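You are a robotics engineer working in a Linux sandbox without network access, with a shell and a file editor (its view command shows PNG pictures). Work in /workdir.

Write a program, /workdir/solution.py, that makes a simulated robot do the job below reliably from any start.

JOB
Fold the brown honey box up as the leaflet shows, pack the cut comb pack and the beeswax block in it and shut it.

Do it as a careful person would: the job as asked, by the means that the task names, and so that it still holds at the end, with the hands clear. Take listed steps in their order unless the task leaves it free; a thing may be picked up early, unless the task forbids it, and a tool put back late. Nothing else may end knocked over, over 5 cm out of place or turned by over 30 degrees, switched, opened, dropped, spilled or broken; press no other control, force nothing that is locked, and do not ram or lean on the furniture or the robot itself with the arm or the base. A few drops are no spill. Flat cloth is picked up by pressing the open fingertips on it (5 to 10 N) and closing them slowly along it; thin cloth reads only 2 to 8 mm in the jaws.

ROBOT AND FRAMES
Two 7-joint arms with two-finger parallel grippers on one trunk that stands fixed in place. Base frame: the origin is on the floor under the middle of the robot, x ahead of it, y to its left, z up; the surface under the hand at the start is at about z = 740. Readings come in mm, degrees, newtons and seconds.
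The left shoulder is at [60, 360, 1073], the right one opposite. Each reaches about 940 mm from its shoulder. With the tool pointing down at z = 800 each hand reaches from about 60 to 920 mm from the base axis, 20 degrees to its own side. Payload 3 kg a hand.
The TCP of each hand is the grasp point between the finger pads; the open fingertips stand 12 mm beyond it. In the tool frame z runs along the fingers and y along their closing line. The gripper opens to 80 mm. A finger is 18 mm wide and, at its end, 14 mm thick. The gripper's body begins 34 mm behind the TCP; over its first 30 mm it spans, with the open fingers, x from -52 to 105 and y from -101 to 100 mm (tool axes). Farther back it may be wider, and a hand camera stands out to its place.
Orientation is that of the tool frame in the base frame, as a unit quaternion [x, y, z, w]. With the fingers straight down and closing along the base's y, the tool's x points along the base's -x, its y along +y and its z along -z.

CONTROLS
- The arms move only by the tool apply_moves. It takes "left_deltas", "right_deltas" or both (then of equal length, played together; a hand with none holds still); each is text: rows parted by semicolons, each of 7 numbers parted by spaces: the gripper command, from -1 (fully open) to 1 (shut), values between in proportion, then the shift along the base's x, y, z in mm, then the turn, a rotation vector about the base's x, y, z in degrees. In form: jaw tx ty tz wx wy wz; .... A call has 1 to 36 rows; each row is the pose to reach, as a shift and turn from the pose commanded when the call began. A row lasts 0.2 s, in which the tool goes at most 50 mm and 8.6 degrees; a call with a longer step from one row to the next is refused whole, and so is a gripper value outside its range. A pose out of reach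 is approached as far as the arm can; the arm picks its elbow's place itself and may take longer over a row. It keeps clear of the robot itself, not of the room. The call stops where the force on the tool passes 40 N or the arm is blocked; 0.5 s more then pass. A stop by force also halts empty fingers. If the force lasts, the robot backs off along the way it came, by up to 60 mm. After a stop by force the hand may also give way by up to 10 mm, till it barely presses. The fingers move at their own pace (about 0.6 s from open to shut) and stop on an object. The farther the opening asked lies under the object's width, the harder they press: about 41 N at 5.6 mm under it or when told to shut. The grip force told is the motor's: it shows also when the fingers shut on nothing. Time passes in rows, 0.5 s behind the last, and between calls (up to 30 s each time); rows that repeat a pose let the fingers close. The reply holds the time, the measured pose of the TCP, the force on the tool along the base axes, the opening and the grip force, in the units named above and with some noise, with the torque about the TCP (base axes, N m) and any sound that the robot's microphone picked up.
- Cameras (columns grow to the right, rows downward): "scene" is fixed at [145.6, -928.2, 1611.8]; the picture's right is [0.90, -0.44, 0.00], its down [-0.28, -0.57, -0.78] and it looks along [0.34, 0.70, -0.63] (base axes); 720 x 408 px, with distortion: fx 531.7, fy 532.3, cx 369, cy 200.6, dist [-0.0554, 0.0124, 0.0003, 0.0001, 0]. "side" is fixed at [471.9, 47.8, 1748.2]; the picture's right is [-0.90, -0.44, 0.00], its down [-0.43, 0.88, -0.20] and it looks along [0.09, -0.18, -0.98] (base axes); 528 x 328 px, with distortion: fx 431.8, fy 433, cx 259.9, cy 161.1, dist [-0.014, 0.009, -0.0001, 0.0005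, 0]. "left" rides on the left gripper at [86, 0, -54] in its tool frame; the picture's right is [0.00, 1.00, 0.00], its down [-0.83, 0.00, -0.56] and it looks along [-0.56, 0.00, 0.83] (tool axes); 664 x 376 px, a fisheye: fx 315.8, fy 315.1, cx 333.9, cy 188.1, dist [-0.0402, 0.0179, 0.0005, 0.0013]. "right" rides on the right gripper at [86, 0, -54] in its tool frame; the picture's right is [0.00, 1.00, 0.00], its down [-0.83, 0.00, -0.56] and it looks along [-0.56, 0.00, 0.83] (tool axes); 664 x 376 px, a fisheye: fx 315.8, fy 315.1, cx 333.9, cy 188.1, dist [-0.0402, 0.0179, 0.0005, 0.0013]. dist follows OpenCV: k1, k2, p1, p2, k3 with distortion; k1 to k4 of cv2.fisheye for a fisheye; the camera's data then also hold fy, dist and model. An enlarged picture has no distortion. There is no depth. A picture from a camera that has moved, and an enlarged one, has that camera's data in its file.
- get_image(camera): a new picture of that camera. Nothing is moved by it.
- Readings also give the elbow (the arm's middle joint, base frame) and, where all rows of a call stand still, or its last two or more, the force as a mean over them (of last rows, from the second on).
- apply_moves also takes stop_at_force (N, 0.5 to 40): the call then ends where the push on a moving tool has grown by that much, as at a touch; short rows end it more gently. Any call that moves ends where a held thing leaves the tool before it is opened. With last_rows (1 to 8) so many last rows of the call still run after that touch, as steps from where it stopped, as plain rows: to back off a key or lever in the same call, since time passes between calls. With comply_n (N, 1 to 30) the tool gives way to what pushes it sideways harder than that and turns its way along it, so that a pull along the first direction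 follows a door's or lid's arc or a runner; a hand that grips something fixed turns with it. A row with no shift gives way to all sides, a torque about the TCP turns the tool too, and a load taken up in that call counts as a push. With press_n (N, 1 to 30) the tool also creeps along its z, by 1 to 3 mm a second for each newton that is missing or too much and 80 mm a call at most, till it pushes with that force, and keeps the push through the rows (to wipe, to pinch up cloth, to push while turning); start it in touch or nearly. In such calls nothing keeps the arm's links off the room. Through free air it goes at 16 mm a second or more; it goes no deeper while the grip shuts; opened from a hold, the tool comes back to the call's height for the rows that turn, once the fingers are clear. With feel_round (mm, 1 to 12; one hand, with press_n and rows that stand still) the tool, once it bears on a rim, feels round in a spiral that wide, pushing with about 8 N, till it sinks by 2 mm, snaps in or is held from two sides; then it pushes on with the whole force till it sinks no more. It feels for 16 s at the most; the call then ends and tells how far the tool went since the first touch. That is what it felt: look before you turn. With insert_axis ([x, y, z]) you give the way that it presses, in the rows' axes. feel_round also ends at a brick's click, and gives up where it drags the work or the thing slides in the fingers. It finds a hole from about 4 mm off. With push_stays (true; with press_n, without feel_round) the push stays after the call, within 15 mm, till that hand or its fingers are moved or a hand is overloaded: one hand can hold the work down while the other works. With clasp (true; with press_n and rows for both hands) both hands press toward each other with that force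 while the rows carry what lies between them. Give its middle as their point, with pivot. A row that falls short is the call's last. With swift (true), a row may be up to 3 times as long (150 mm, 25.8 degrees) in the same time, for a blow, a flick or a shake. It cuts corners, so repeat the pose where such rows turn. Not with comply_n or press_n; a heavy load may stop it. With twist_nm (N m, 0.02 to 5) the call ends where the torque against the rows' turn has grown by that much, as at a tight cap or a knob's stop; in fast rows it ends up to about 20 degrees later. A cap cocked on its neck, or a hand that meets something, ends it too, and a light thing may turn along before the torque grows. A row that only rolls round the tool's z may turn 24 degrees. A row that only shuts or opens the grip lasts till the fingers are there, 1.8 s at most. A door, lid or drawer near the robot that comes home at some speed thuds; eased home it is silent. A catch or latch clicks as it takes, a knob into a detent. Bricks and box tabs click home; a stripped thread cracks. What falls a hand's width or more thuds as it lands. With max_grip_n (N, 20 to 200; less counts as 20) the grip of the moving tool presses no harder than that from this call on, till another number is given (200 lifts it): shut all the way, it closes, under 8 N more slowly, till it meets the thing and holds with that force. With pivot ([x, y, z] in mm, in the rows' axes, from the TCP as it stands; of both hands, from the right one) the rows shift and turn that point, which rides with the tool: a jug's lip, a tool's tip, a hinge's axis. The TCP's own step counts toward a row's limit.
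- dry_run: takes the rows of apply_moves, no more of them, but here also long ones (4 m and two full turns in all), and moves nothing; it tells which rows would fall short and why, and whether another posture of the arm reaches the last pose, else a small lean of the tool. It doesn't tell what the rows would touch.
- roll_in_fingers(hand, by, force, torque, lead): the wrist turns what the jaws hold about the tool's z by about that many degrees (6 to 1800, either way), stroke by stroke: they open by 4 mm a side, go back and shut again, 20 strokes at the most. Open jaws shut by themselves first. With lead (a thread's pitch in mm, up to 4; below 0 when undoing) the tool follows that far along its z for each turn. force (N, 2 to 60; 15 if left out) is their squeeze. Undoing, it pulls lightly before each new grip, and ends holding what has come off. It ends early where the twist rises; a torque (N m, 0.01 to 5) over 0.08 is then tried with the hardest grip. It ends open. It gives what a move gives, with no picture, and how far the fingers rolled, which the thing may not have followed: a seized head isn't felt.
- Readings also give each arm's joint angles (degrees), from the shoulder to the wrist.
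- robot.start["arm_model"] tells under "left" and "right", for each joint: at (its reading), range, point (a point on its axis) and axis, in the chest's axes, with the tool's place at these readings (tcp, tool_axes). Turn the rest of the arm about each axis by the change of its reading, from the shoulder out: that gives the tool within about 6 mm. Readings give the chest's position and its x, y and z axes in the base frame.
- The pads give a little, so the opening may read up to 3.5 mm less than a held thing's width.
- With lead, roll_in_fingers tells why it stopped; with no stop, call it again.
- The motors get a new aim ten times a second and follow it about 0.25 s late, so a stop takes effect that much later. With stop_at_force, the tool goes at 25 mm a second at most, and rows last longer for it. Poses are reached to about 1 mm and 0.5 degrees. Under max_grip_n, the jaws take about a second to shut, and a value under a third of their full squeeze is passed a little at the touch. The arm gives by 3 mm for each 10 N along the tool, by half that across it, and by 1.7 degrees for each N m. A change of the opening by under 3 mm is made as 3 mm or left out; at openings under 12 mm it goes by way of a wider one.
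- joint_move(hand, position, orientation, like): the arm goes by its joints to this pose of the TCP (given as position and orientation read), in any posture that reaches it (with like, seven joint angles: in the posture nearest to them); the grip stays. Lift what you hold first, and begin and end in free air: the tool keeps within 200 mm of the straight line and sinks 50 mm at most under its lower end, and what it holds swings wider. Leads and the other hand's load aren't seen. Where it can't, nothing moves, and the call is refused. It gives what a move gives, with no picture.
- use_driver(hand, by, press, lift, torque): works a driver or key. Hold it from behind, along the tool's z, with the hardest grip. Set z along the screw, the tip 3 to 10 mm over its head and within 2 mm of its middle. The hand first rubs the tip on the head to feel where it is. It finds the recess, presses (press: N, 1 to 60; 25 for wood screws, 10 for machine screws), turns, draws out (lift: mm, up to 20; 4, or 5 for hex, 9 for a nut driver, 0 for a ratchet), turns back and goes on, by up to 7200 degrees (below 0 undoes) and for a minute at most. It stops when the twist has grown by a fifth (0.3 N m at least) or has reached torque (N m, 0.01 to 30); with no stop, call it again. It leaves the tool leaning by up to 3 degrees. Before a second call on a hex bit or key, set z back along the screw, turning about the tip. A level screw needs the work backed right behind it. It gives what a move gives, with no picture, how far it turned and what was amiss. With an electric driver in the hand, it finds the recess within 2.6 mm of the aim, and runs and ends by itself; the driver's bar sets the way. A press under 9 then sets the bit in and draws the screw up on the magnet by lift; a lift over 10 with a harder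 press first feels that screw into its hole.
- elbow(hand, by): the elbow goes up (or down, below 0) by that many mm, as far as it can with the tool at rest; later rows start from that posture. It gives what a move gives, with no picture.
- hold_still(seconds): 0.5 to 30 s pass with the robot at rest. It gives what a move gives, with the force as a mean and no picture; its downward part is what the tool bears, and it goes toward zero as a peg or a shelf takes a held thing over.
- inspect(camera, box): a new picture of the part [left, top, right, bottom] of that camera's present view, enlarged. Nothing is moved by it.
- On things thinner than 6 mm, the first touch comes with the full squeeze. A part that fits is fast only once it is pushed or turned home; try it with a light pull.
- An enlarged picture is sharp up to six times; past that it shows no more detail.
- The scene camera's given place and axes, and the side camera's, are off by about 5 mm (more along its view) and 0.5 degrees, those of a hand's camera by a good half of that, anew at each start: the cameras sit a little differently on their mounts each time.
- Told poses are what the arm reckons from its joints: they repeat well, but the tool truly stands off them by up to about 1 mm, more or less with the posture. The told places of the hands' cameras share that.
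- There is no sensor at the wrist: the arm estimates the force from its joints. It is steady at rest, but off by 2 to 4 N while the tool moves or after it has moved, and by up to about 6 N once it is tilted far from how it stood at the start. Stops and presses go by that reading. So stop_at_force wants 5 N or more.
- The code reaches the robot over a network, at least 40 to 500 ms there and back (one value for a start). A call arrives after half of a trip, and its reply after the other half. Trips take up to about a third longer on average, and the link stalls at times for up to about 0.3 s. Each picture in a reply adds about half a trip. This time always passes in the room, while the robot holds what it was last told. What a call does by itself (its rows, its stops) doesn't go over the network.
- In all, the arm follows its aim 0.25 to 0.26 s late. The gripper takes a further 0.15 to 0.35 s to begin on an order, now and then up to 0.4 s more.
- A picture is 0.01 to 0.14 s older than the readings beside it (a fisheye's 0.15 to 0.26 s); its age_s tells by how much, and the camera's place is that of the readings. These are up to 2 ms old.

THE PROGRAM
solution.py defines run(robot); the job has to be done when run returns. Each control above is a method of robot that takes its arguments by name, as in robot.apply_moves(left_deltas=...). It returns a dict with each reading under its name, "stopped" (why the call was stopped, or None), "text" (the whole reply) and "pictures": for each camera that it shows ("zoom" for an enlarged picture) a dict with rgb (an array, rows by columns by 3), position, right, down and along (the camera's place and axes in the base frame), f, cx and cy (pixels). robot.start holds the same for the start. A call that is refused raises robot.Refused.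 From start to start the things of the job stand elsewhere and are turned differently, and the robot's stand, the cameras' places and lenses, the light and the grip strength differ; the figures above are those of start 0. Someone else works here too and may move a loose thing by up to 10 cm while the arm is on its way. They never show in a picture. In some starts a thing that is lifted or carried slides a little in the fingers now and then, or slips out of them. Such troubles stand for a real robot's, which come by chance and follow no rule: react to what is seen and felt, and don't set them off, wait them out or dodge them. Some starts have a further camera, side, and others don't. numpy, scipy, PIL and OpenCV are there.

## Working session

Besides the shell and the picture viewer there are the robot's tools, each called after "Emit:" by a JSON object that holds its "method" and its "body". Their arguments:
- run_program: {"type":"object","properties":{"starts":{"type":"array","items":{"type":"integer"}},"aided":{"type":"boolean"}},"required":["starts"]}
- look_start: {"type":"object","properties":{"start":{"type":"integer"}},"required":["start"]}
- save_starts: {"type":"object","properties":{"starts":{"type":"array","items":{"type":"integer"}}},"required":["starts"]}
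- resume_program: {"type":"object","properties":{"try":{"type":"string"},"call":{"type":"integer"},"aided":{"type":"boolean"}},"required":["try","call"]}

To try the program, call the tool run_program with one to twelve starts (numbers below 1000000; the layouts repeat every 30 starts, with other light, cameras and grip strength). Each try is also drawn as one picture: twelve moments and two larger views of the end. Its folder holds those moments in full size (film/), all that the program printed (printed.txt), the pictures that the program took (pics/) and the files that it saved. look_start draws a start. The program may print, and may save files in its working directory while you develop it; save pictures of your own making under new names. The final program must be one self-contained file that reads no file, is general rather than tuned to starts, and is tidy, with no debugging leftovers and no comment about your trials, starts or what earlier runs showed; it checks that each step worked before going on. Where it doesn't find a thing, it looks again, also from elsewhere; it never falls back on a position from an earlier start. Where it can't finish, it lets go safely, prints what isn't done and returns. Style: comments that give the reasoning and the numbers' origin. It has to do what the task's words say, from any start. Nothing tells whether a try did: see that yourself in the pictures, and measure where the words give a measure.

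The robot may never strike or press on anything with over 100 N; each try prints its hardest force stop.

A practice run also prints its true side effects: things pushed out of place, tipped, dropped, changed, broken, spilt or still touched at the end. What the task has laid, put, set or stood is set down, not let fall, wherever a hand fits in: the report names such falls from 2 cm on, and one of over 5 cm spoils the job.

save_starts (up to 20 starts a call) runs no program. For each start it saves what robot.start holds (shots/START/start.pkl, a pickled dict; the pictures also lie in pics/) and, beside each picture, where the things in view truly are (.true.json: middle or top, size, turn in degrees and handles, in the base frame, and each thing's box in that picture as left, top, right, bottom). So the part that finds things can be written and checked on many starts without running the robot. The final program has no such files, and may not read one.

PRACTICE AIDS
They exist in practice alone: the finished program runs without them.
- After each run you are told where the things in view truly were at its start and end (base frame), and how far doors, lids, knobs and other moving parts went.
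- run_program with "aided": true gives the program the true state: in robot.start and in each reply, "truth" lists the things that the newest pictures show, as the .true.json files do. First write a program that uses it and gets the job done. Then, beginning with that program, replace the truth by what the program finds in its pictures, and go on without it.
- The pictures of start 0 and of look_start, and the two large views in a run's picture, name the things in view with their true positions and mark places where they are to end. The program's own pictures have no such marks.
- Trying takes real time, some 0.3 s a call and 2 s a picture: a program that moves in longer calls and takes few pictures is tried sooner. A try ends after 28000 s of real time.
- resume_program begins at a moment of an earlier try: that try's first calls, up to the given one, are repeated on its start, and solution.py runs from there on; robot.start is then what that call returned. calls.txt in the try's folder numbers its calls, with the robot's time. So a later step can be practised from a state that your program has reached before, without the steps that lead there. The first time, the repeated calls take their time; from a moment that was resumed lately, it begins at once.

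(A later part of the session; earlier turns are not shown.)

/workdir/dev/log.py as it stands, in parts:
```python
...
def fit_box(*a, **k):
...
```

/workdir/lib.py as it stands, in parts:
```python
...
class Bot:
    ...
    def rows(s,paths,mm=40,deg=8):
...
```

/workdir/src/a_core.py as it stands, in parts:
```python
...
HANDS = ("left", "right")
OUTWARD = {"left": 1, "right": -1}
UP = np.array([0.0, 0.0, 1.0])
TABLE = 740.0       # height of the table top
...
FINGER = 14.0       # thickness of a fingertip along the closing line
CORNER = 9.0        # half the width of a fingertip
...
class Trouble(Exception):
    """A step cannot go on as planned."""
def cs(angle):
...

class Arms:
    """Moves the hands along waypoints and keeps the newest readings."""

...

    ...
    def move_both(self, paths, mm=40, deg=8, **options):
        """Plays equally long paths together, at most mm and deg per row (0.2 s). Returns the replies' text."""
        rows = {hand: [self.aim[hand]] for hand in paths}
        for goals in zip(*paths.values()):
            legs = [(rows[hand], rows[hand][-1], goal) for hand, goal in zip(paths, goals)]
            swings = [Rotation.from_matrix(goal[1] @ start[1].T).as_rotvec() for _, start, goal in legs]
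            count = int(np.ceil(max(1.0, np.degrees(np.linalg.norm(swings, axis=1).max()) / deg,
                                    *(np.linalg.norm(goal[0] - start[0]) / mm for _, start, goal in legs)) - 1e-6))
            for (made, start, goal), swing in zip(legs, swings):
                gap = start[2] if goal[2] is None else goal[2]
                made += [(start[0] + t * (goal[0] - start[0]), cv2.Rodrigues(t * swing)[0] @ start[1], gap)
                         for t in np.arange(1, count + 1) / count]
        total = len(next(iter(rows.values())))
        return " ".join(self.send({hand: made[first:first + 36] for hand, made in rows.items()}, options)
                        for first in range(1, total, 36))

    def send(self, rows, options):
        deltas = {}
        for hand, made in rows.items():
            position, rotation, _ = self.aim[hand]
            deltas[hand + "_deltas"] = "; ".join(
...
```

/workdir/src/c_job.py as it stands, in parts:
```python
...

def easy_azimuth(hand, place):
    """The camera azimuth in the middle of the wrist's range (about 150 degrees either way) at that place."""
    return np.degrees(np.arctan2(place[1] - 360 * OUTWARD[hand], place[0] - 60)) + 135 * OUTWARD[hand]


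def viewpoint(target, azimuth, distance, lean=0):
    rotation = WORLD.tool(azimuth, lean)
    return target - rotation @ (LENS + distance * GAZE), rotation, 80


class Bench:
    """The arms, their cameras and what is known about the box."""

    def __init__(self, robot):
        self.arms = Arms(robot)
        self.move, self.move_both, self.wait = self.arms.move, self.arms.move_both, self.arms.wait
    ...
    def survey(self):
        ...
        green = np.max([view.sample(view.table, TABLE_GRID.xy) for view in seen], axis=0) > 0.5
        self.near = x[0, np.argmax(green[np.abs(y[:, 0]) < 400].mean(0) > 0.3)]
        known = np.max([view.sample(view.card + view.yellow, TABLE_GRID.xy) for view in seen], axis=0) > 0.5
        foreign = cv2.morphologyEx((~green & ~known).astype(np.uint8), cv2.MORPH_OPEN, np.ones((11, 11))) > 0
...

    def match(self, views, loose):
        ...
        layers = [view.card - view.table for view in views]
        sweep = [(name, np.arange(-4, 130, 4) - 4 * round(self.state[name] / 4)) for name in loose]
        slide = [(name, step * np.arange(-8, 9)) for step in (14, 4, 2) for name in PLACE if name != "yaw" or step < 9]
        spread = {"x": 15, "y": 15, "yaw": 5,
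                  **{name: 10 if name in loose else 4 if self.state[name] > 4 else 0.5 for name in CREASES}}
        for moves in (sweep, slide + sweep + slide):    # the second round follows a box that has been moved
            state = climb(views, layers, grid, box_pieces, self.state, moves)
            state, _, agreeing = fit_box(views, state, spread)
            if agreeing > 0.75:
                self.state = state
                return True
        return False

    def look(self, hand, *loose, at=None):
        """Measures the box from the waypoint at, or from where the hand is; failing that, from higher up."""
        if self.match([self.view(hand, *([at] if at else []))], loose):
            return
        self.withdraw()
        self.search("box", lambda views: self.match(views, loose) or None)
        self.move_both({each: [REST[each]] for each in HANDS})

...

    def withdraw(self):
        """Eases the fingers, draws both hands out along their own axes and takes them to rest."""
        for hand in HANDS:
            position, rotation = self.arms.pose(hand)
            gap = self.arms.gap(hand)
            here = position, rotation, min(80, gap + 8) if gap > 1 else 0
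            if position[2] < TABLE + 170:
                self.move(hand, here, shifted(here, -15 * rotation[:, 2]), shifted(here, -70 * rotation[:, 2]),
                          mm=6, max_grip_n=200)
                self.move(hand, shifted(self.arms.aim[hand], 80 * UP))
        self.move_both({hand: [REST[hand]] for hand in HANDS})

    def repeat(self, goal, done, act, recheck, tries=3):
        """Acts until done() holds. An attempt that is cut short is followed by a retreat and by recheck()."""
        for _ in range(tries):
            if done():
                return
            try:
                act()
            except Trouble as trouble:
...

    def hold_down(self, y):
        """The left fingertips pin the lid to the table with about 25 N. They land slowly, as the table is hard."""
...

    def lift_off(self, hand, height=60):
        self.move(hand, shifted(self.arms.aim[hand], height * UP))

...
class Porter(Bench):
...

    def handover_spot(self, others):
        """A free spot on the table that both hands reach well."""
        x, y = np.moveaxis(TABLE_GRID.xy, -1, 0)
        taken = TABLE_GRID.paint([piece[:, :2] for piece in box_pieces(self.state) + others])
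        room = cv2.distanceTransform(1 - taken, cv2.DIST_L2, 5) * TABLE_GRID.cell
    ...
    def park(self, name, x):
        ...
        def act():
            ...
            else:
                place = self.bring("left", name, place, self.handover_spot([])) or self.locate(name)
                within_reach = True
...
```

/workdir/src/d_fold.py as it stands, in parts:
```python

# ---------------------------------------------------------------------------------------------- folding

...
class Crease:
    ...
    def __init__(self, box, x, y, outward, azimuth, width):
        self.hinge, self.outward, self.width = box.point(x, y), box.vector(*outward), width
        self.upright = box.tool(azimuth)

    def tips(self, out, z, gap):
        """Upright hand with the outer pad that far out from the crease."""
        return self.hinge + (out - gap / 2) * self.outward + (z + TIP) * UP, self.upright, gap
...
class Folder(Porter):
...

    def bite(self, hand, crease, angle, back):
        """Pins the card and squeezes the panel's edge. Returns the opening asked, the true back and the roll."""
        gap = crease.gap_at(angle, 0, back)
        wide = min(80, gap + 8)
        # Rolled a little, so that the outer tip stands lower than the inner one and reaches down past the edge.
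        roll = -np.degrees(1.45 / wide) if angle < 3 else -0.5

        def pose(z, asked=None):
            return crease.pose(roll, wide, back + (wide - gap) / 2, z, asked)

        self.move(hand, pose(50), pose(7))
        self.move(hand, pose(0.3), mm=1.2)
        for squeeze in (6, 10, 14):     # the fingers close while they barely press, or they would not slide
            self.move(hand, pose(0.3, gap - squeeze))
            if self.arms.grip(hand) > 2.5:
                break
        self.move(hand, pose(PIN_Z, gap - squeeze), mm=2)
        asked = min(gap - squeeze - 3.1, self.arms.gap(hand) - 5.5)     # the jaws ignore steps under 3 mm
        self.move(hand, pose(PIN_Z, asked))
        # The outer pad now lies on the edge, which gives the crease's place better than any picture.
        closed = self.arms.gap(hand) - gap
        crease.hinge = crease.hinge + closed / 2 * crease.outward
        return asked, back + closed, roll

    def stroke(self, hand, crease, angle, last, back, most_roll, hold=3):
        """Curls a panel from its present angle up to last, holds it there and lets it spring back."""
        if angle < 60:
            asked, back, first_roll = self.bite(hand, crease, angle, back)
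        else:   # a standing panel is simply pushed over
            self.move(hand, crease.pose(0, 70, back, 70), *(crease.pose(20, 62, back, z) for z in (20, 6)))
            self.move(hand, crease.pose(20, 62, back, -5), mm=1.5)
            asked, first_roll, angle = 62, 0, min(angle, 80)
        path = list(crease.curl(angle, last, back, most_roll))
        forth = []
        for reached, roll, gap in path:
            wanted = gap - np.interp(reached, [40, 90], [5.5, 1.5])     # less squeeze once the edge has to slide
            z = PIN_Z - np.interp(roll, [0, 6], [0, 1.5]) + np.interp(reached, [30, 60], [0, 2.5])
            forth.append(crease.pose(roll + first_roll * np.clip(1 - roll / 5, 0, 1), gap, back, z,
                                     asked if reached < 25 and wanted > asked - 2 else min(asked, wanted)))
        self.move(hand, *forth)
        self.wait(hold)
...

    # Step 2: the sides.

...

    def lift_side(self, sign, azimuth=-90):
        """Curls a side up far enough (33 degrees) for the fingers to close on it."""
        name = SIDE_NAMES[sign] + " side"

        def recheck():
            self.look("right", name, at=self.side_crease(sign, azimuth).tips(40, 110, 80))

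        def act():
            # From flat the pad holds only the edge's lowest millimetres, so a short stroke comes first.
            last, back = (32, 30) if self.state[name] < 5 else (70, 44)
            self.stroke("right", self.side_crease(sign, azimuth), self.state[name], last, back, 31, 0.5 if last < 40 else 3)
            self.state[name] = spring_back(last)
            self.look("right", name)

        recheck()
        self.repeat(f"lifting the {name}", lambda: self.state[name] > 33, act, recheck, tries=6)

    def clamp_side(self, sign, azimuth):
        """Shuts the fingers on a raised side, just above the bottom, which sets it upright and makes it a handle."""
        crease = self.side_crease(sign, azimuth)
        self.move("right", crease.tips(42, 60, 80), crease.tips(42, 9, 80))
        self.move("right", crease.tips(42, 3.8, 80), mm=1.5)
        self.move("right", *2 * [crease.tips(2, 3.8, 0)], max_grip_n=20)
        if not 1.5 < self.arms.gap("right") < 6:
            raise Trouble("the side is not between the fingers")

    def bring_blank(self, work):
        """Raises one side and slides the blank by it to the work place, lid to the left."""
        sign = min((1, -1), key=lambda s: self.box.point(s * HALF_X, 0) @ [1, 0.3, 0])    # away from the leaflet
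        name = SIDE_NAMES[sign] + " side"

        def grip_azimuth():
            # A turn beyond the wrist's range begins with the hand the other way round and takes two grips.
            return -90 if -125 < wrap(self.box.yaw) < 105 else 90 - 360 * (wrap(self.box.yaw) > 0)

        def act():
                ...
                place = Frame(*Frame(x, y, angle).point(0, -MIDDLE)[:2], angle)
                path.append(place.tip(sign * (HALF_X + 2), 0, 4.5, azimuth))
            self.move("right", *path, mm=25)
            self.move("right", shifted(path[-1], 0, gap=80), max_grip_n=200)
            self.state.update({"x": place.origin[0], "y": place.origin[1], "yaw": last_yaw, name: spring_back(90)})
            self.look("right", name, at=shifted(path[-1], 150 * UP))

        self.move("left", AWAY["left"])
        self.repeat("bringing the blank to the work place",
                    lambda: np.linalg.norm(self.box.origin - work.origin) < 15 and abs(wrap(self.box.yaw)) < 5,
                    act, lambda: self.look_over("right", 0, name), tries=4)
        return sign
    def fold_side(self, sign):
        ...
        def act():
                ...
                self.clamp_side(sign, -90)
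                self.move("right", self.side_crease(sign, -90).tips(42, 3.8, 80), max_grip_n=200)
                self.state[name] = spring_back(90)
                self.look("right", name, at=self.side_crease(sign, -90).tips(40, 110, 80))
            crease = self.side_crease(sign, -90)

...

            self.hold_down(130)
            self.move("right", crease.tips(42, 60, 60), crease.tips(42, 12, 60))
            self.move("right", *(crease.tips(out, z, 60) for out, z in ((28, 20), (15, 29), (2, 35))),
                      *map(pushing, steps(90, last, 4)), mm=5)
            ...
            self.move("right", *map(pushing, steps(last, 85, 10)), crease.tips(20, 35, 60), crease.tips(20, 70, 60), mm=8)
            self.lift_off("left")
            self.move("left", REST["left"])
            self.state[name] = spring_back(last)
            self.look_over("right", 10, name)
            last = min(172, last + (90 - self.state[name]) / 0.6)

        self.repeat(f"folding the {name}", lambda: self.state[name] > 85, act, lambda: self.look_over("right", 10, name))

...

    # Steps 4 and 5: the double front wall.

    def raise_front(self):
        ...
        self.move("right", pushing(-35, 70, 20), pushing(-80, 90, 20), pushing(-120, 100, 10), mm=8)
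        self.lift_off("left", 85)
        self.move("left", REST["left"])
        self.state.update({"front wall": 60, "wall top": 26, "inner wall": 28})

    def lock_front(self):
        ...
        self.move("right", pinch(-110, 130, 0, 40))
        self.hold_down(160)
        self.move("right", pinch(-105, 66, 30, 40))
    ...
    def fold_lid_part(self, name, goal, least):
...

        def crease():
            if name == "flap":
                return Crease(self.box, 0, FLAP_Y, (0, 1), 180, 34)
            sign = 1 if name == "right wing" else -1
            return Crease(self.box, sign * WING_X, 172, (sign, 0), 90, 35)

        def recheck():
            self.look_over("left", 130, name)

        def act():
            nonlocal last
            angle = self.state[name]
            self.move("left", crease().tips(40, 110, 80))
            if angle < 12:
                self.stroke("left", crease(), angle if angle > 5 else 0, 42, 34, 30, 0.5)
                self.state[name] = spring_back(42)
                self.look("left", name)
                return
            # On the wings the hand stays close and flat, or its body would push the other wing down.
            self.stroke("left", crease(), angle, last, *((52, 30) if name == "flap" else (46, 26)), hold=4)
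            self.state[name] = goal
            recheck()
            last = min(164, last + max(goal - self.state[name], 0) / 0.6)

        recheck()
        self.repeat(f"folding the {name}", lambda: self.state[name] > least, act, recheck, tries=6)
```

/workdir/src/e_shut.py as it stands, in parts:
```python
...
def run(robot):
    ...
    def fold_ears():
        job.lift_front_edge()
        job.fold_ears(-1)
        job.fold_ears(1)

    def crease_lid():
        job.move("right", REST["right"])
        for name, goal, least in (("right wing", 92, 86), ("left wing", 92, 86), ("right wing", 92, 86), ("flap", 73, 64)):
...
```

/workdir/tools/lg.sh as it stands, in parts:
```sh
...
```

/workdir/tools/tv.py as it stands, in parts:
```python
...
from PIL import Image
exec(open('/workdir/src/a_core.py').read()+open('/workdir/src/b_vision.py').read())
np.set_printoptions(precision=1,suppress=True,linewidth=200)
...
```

View /tmp/near.png

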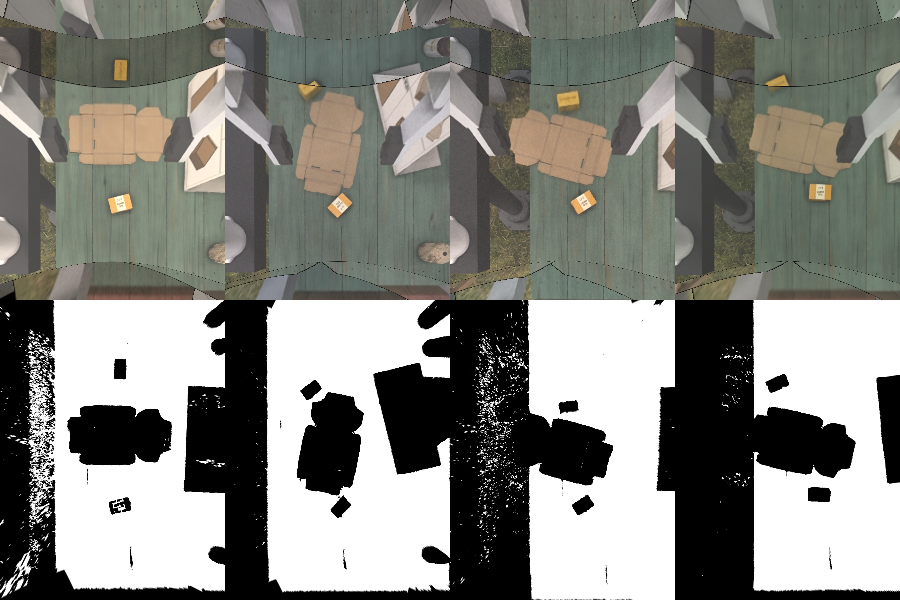

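```bash
cd /workdir && cat > /tmp/ed.py <<'E'
def sub(path, *pairs):
    s = open(path).read()
    for a, b in pairs:
        assert s.count(a) == 1, (path, s.count(a), a[:80])
        s = s.replace(a, b)
    open(path, 'w').write(s)
def between(path, first, last, new):
    """replace from the start of `first` up to (not including) `last`"""
    s = open(path).read()
    assert s.count(first) == 1, (path, s.count(first), first)
    i = s.index(first); j = s.index(last, i + 1) if last else len(s)
    open(path, 'w').write(s[:i] + new + s[j:])
E
cp /tmp/ed.py tools/ed.py; python3 - <<'E'
exec(open('tools/ed.py').read())
A='src/a_core.py'
sub(A,('''class Arms:
''','''def easy_azimuth(hand, place):
    """The camera azimuth in the middle of the wrist's range (about 160 degrees either way) at that place."""
    return np.degrees(np.arctan2(place[1] - 360 * OUTWARD[hand], place[0] - 60)) + 135 * OUTWARD[hand]


def swing_between(hand, start, goal):
    """Splits the turn between two waypoints into a yaw that avoids the wrist's stop and a remaining rotation vector."""
    first, last = (easy_azimuth(hand, position) + wrap(np.degrees(np.arctan2(rotation[1, 0], rotation[0, 0]))
                                                       - easy_azimuth(hand, position))
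                   for position, rotation, _ in (start, goal))
    return last - first, Rotation.from_matrix(turn(UP, first - last) @ goal[1] @ start[1].T).as_rotvec()


class Arms:
'''))
between(A,'''        rows = {hand: [self.aim[hand]] for hand in paths}''','''    def send(''','''        rows = {hand: [self.aim[hand]] for hand in paths}
        per_call = 36
        for goals in zip(*paths.values()):
            legs = [(rows[hand], rows[hand][-1], goal, *swing_between(hand, rows[hand][-1], goal))
                    for hand, goal in zip(paths, goals)]
            angle = max(np.hypot(yaw, np.degrees(np.linalg.norm(tilt))) for *_, yaw, tilt in legs)
            length = max(np.linalg.norm(goal[0] - start[0]) for _, start, goal, *_ in legs)
            count = int(np.ceil(max(1.0, angle / deg, length / mm) - 1e-6))
            if angle > 120:     # keeps each call's rotation vectors under half a turn
                per_call = 20
            for made, start, goal, yaw, tilt in legs:
                made += [(start[0] + t * (goal[0] - start[0]), turn(UP, t * yaw) @ cv2.Rodrigues(t * tilt)[0] @ start[1],
                          start[2] if goal[2] is None else goal[2]) for t in np.arange(1, count + 1) / count]
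        total = len(next(iter(rows.values())))
        return " ".join(self.send({hand: made[first:first + per_call] for hand, made in rows.items()}, options)
                        for first in range(1, total, per_call))

''')
C='src/c_job.py'
between(C,'def easy_azimuth','def viewpoint','')
sub(C,('''        self.near = x[0, np.argmax(green[np.abs(y[:, 0]) < 400].mean(0) > 0.3)]
''','''        solid = cv2.morphologyEx(green.astype(np.uint8), cv2.MORPH_OPEN, np.ones((11, 11)))     # drops the grass
        self.near = x[0, np.argmax(solid[np.abs(y[:, 0]) < 400].mean(0) > 0.4)]
'''))
between(C,'''        sweep = [(name, np.arange(-4''','''    def look(self''','''        spread = {"x": 15, "y": 15, "yaw": 5,
                  **{name: 10 if name in loose else 4 if abs(self.state[name]) > 4 else 0.5 for name in CREASES}}
        slide = [(name, step * np.arange(-8, 9)) for step in (14, 4, 2) for name in PLACE if name != "yaw" or step < 9]
        best, most = None, 0.75
        for moves in ([], slide):   # the second round follows a box that has been moved
            state = climb(views, layers, grid, box_pieces, self.state, moves)
            for _ in range(2):      # the angles tell best once the place is right
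                sweep = [(name, np.arange(-20 if "ear" in name else 0, 130, 4) - state[name]) for name in loose]
                state, _, agreeing = fit_box(views, climb(views, layers, grid, box_pieces, state, sweep), spread)
            if agreeing > most:
                best, most = state, agreeing
            if most > 0.85:
                break
        self.state = best or self.state
        return best is not None

''')
between(C,'''    def withdraw(self):''','''    def repeat(''','''    def withdraw(self):
        """Eases the fingers, draws both hands out along their own axes and takes them to rest."""
        for tries_left in (2, 1, 0):
            try:
                for hand in HANDS:
                    position, rotation = self.arms.pose(hand)
                    gap = self.arms.gap(hand)
                    if position[2] < TABLE + 170:
                        here = position, rotation, None
                        self.move(hand, shifted(here, -3 * rotation[:, 2], min(80, gap + 8) if gap > 1 else 0),
                                  *(shifted(here, -back * rotation[:, 2]) for back in (4, 5, 15, 70)), mm=6, max_grip_n=200)
                        self.move(hand, shifted(self.arms.aim[hand], 80 * UP))
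                self.move_both({hand: [REST[hand]] for hand in HANDS})
                return
            except Trouble:
                if not tries_left:
                    raise

''')
between(C,'''    def hold_down(''','''    def lift_off''','''    def hold_down(self, hand, y):
        """The fingertips pin the card to the table with about 20 N. They land slowly, as the table is hard."""
        azimuth = 90 * OUTWARD[hand]
        self.move(hand, *(self.box.tip(0, y, z, azimuth, gap=80) for z in (70, 6)))
        self.move(hand, self.box.tip(0, y, CARD - 28 * GIVE, azimuth), mm=1.3)

''')
between(C,'''    def lift_off''','''# ------''','''    def lift_off(self, hand, height=70):
        self.move(hand, shifted(self.arms.aim[hand], height * UP), REST[hand])


''')
sub(C,("    def handover_spot(self, others):","    def handover_spot(self):"),("box_pieces(self.state) + others]","box_pieces(self.state)]"),("self.handover_spot([])","self.handover_spot()"))

D='src/d_fold.py'
sub(D,('''        self.upright = box.tool(azimuth)
''','''        self.upright = box.tool(azimuth)
        # Seen from well behind the crease, each degree moves the panel's edge by most of a millimetre.
        self.lookout = viewpoint(self.hinge - 140 * self.outward, box.yaw + azimuth, 260, -5)
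'''))
between(D,'''    def bite(self''','''    # Step 2: the sides.''','''    def bite(self, hand, crease, angle, back):
        """Pins the card and squeezes the panel's edge with 10 to 20 N. Returns the opening asked and the roll."""
        gap = crease.gap_at(angle, 0, back)
        # The outer tip skims the table, the inner one hovers, and the pad nudges the card into line.
        # Fingers that slide while they press would set off the force stop.
        skim = -np.degrees(5.5 / (gap + 2 * FINGER))
        self.move(hand, crease.tips(45, 110, gap), *(crease.pose(skim, gap, back - 5, z) for z in (50, 11)))
        self.move(hand, crease.pose(skim, gap, back - 5, 4.3), mm=1.2)
        crease.hinge = crease.hinge - 3.5 * crease.outward
        self.move(hand, crease.pose(skim, gap, back, 4.3), mm=1.5)
        roll = -np.degrees(1.45 / gap) if angle < 4 else -0.5      # keeps the pad down past a flat edge
        self.move(hand, crease.pose(roll, gap, back, 0.5), crease.pose(roll, gap, back, PIN_Z + 2), mm=1.5)
        crease.hinge = crease.hinge + np.clip((self.arms.push(hand) - 18) * GIVE, -2, 3) * UP
        self.move(hand, crease.pose(roll, gap, back, PIN_Z), mm=1.5)
        for asked in (gap - 5.5, gap - 9):
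            self.move(hand, crease.pose(roll, gap, back, PIN_Z, asked))
            if self.arms.grip(hand) > 6:
                break
        return asked, roll

    def stroke(self, hand, crease, angle, last, back, most_roll, hold=3):
        """Curls a panel from its present angle up to last, holds it there and lets it spring back."""
        if angle < 60:
            asked, first_roll = self.bite(hand, crease, angle, back)
        else:   # a standing panel is simply pushed over
            self.move(hand, crease.tips(40, 110, 70), crease.pose(0, 70, back, 70),
                      *(crease.pose(20, 62, back, z) for z in (20, 6)))
            self.move(hand, crease.pose(20, 62, back, -5), mm=1.5)
            asked, first_roll, angle = 62, 0, min(angle, 80)
        path = list(crease.curl(angle, last, back, most_roll))
        forth = []
        for reached, roll, gap in path:
            wanted = gap - np.interp(reached, [40, 90], [5.5, 1.5])     # less squeeze once the edge has to slide
            z = PIN_Z - np.interp(roll, [0, 6], [0, 1.5]) + np.interp(reached, [30, 60], [0, 2.5])
            forth.append(crease.pose(roll + first_roll * np.clip(1 - roll / 5, 0, 1), gap, back, z,
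                                     asked if reached < 25 and wanted > asked - 2 else min(asked, wanted)))
        self.move(hand, *forth)
        self.wait(hold)
        if last > 90:   # let go while bent this far, the panel would fling the whole card along
            self.move(hand, *(crease.pose(max(roll, 20), gap, back, -5)
                              for reached, roll, gap in path[::-2] if reached > spring_back(last) - 8))
        end = self.arms.aim[hand]
        self.move(hand, shifted(end, 18 * UP), mm=3)
        self.move(hand, shifted(end, 50 * UP + 12 * crease.outward, 80), crease.tips(45, 110, 80))

''')
between(D,'''    def lift_side(''','''    def clamp_side''','''    def lift_side(self, sign, azimuth=-90):
        """Curls a side up until its edge stands above the pads, so that the fingers can close on it."""
        name = SIDE_NAMES[sign] + " side"

        def recheck():
            self.look("right", name, at=self.side_crease(sign, azimuth).lookout)

        def act():
            # From flat the pad holds only the edge's lowest millimetres, so a short stroke comes first.
            last, back, hold = (32, 30, 0.5) if self.state[name] < 6 else (75, 44, 3)
            self.stroke("right", self.side_crease(sign, azimuth), self.state[name], last, back, 31, hold)
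            self.state[name] = spring_back(last)
            recheck()

        recheck()
        self.repeat(f"lifting the {name}", lambda: self.state[name] > 32, act, recheck, tries=7)

''')
sub(D,('''        self.move("right", crease.tips(42, 60, 80), crease.tips(42, 9, 80))
''','''        self.move("right", crease.tips(42, 100, 80), crease.tips(42, 9, 80))
'''),('''            raise Trouble("the side is not between the fingers")
''','''            raise Trouble("the side is not between the fingers")
        self.move("right", crease.tips(2, 7, 0), mm=1.5)    # so that the inner finger does not drag the card on opening

    def release_side(self, sign, azimuth):
        name = SIDE_NAMES[sign] + " side"
        self.move("right", shifted(self.arms.aim["right"], 0, gap=80), max_grip_n=200)
        self.move("right", shifted(self.arms.aim["right"], 90 * UP))
        self.state[name] = spring_back(90)
        self.look("right", name, at=self.side_crease(sign, azimuth).lookout)
'''),('''0, 4.5, azimuth))''','''0, 7, azimuth))'''),
('''            self.move("right", shifted(path[-1], 0, gap=80), max_grip_n=200)
            self.state.update({"x": place.origin[0], "y": place.origin[1], "yaw": last_yaw, name: spring_back(90)})
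            self.look("right", name, at=shifted(path[-1], 150 * UP))
''','''            self.state.update(x=place.origin[0], y=place.origin[1], yaw=last_yaw)
            self.release_side(sign, azimuth)
'''),
('''< 15 and abs(wrap(self.box.yaw)) < 5,
                    act, lambda: self.look_over("right", 0, name), tries=4)''','''< 20 and abs(wrap(self.box.yaw)) < 6,
                    act, lambda: self.look("right", name, at=self.side_crease(sign, grip_azimuth()).lookout), tries=5)'''),
('''                self.move("right", self.side_crease(sign, -90).tips(42, 3.8, 80), max_grip_n=200)
                self.state[name] = spring_back(90)
                self.look("right", name, at=self.side_crease(sign, -90).tips(40, 110, 80))
''','''                self.release_side(sign, -90)
'''),
('''            self.hold_down(130)
            self.move("right", crease.tips(42, 60, 60), crease.tips(42, 12, 60))
''','''            self.move("right", crease.tips(42, 100, 60))
            self.hold_down("left", 130)
            self.move("right", crease.tips(42, 12, 60))
'''),
('''            self.lift_off("left")
            self.move("left", REST["left"])
            self.state[name] = spring_back(last)
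''','''            self.lift_off("left")
            self.state[name] = 88
            for ear in ("front ear", "back ear"):   # they meet the flat walls and are bent back a little
                self.state[f"{SIDE_NAMES[sign]} {ear}"] = -10
'''),
('''self.state[name] > 85, act, lambda: self.look_over("right", 10, name))''','''self.state[name] > 84, act, lambda: self.look_over("right", 10, name))'''))
between(D,'''        def recheck():
            self.look_over("right", -40, "inner wall")''','''    # Steps 4 and 5''','''        def crease():
            return Crease(self.box, 0, ROLL_Y, (0, -1), -180, 45)

        def recheck():
            self.look("right", "inner wall", at=crease().lookout)

        def act():
            angle = self.state["inner wall"]
            self.stroke("right", crease(), angle if angle > 4 else 0, 60 if angle < 10 else 70, 38, 31)
            self.state["inner wall"] = spring_back(55)
            recheck()

        recheck()
        self.repeat("lifting the front edge", lambda: self.state["inner wall"] > 20, act, recheck, tries=5)

    def fold_ears(self, end):
        """Sweeps both ears of one end (-1 front, 1 back) in to 145 degrees, while the other hand pins the other end."""
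        hand, holder, length, part = ("right", "left", 56, "front ear") if end < 0 else ("left", "right", 49, "back ear")
        names = {sign: f"{side} {part}" for sign, side in SIDE_NAMES.items()}

        def pushing(sign, angle):
            cos, sin = cs(angle)
            if angle <= 90:
                # With the pad's corner, low down: a push high up would tip the side and wedge the ear on the card.
                radius = length - 20
                x, z, gap = 77 - radius * sin + CARD / 2 * cos - 22, 7, 44
            else:   # with the back of the shut fingers, which are 20 mm thick at the ear's top
                radius = length - np.interp(angle, [91, 120], [28, 16])
                x, z, gap = np.interp(angle, [90, 150], [79, 82]) - radius * sin + CARD / 2 * cos - 20, 16, 0
            y = EAR_Y + radius * cos + CARD / 2 * sin + CORNER + 0.5
            return self.box.tip(sign * x, end * y, z, 90 * OUTWARD[hand], gap=gap)

        def recheck():
            self.look_over(hand, 10 * end, *names.values())

        def act():
            self.move(hand, self.box.tip(0, end * 100, 120, 90 * OUTWARD[hand], gap=44))
            self.hold_down(holder, -end * 130)
            for sign, name in names.items():
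                if self.state[name] > 65:
                    continue
                first = self.state[name] - 22
                self.move(hand, *(shifted(pushing(sign, first), z * UP, 44) for z in (60, 4)), mm=25)
                self.move(hand, *(pushing(sign, angle) for angle in (first, *steps(first, 90, 15), 91, 105, 120, 132, 145)), mm=5)
                self.wait(4)
                # Back along the arc: rising with the ear still pressing on them, the fingers would pull the side open.
                clear = shifted(pushing(sign, 91), self.box.vector(0, end * 9))
                self.move(hand, *(pushing(sign, angle) for angle in (132, 120, 105)), clear, shifted(clear, 50 * UP), mm=10)
                self.state[name] = spring_back(145)
            self.lift_off(holder)
            recheck()

        self.move(holder, REST[holder])
        recheck()
        self.repeat(f"folding the {part}s", lambda: min(self.state[name] for name in names.values()) > 65, act, recheck)
        self.move(hand, REST[hand])

''')
sub(D,('''        self.lift_off("left", 85)
        self.move("left", REST["left"])
''','''        self.lift_off("left", 85)
'''),('''        self.hold_down(160)''','''        self.hold_down("left", 160)'''),
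('''mm=10)
        self.lift_off("left")
        self.move("left", REST["left"])
''','''mm=10)
        self.lift_off("left")
'''),
('''            self.look_over("left", 130, name)
''','''            self.look("left", name, at=crease().lookout)
'''),
('''            self.move("left", crease().tips(40, 110, 80))
''',''),
('''                self.look("left", name)
''','''                recheck()
'''))
sub('src/e_shut.py',('''        job.lift_front_edge()
        job.fold_ears(-1)
        job.fold_ears(1)
''','''        job.fold_ears(1)
        job.lift_front_edge()
        job.fold_ears(-1)
'''))
E
./mkd; timeout 500 python3 dev/smoke.py 13 2>&1 | tail -5
```

```text
The box is folded, packed and shut.
time 859.1999999999995 calls 468
```

```bash
cd /workdir && python3 - <<'E'
exec(open('tools/ed.py').read())
sub('src/d_fold.py',("np.degrees(5.5 / (gap + 2 * FINGER))","np.degrees(6.5 / (gap + 2 * FINGER))"),("back - 5, 4.3)","back - 5, 5.3)"),("gap, back, 4.3)","gap, back, 5.3)"),("for z in (50, 11)","for z in (50, 12)"))
E
./mkd
```

```text
(no output)
```

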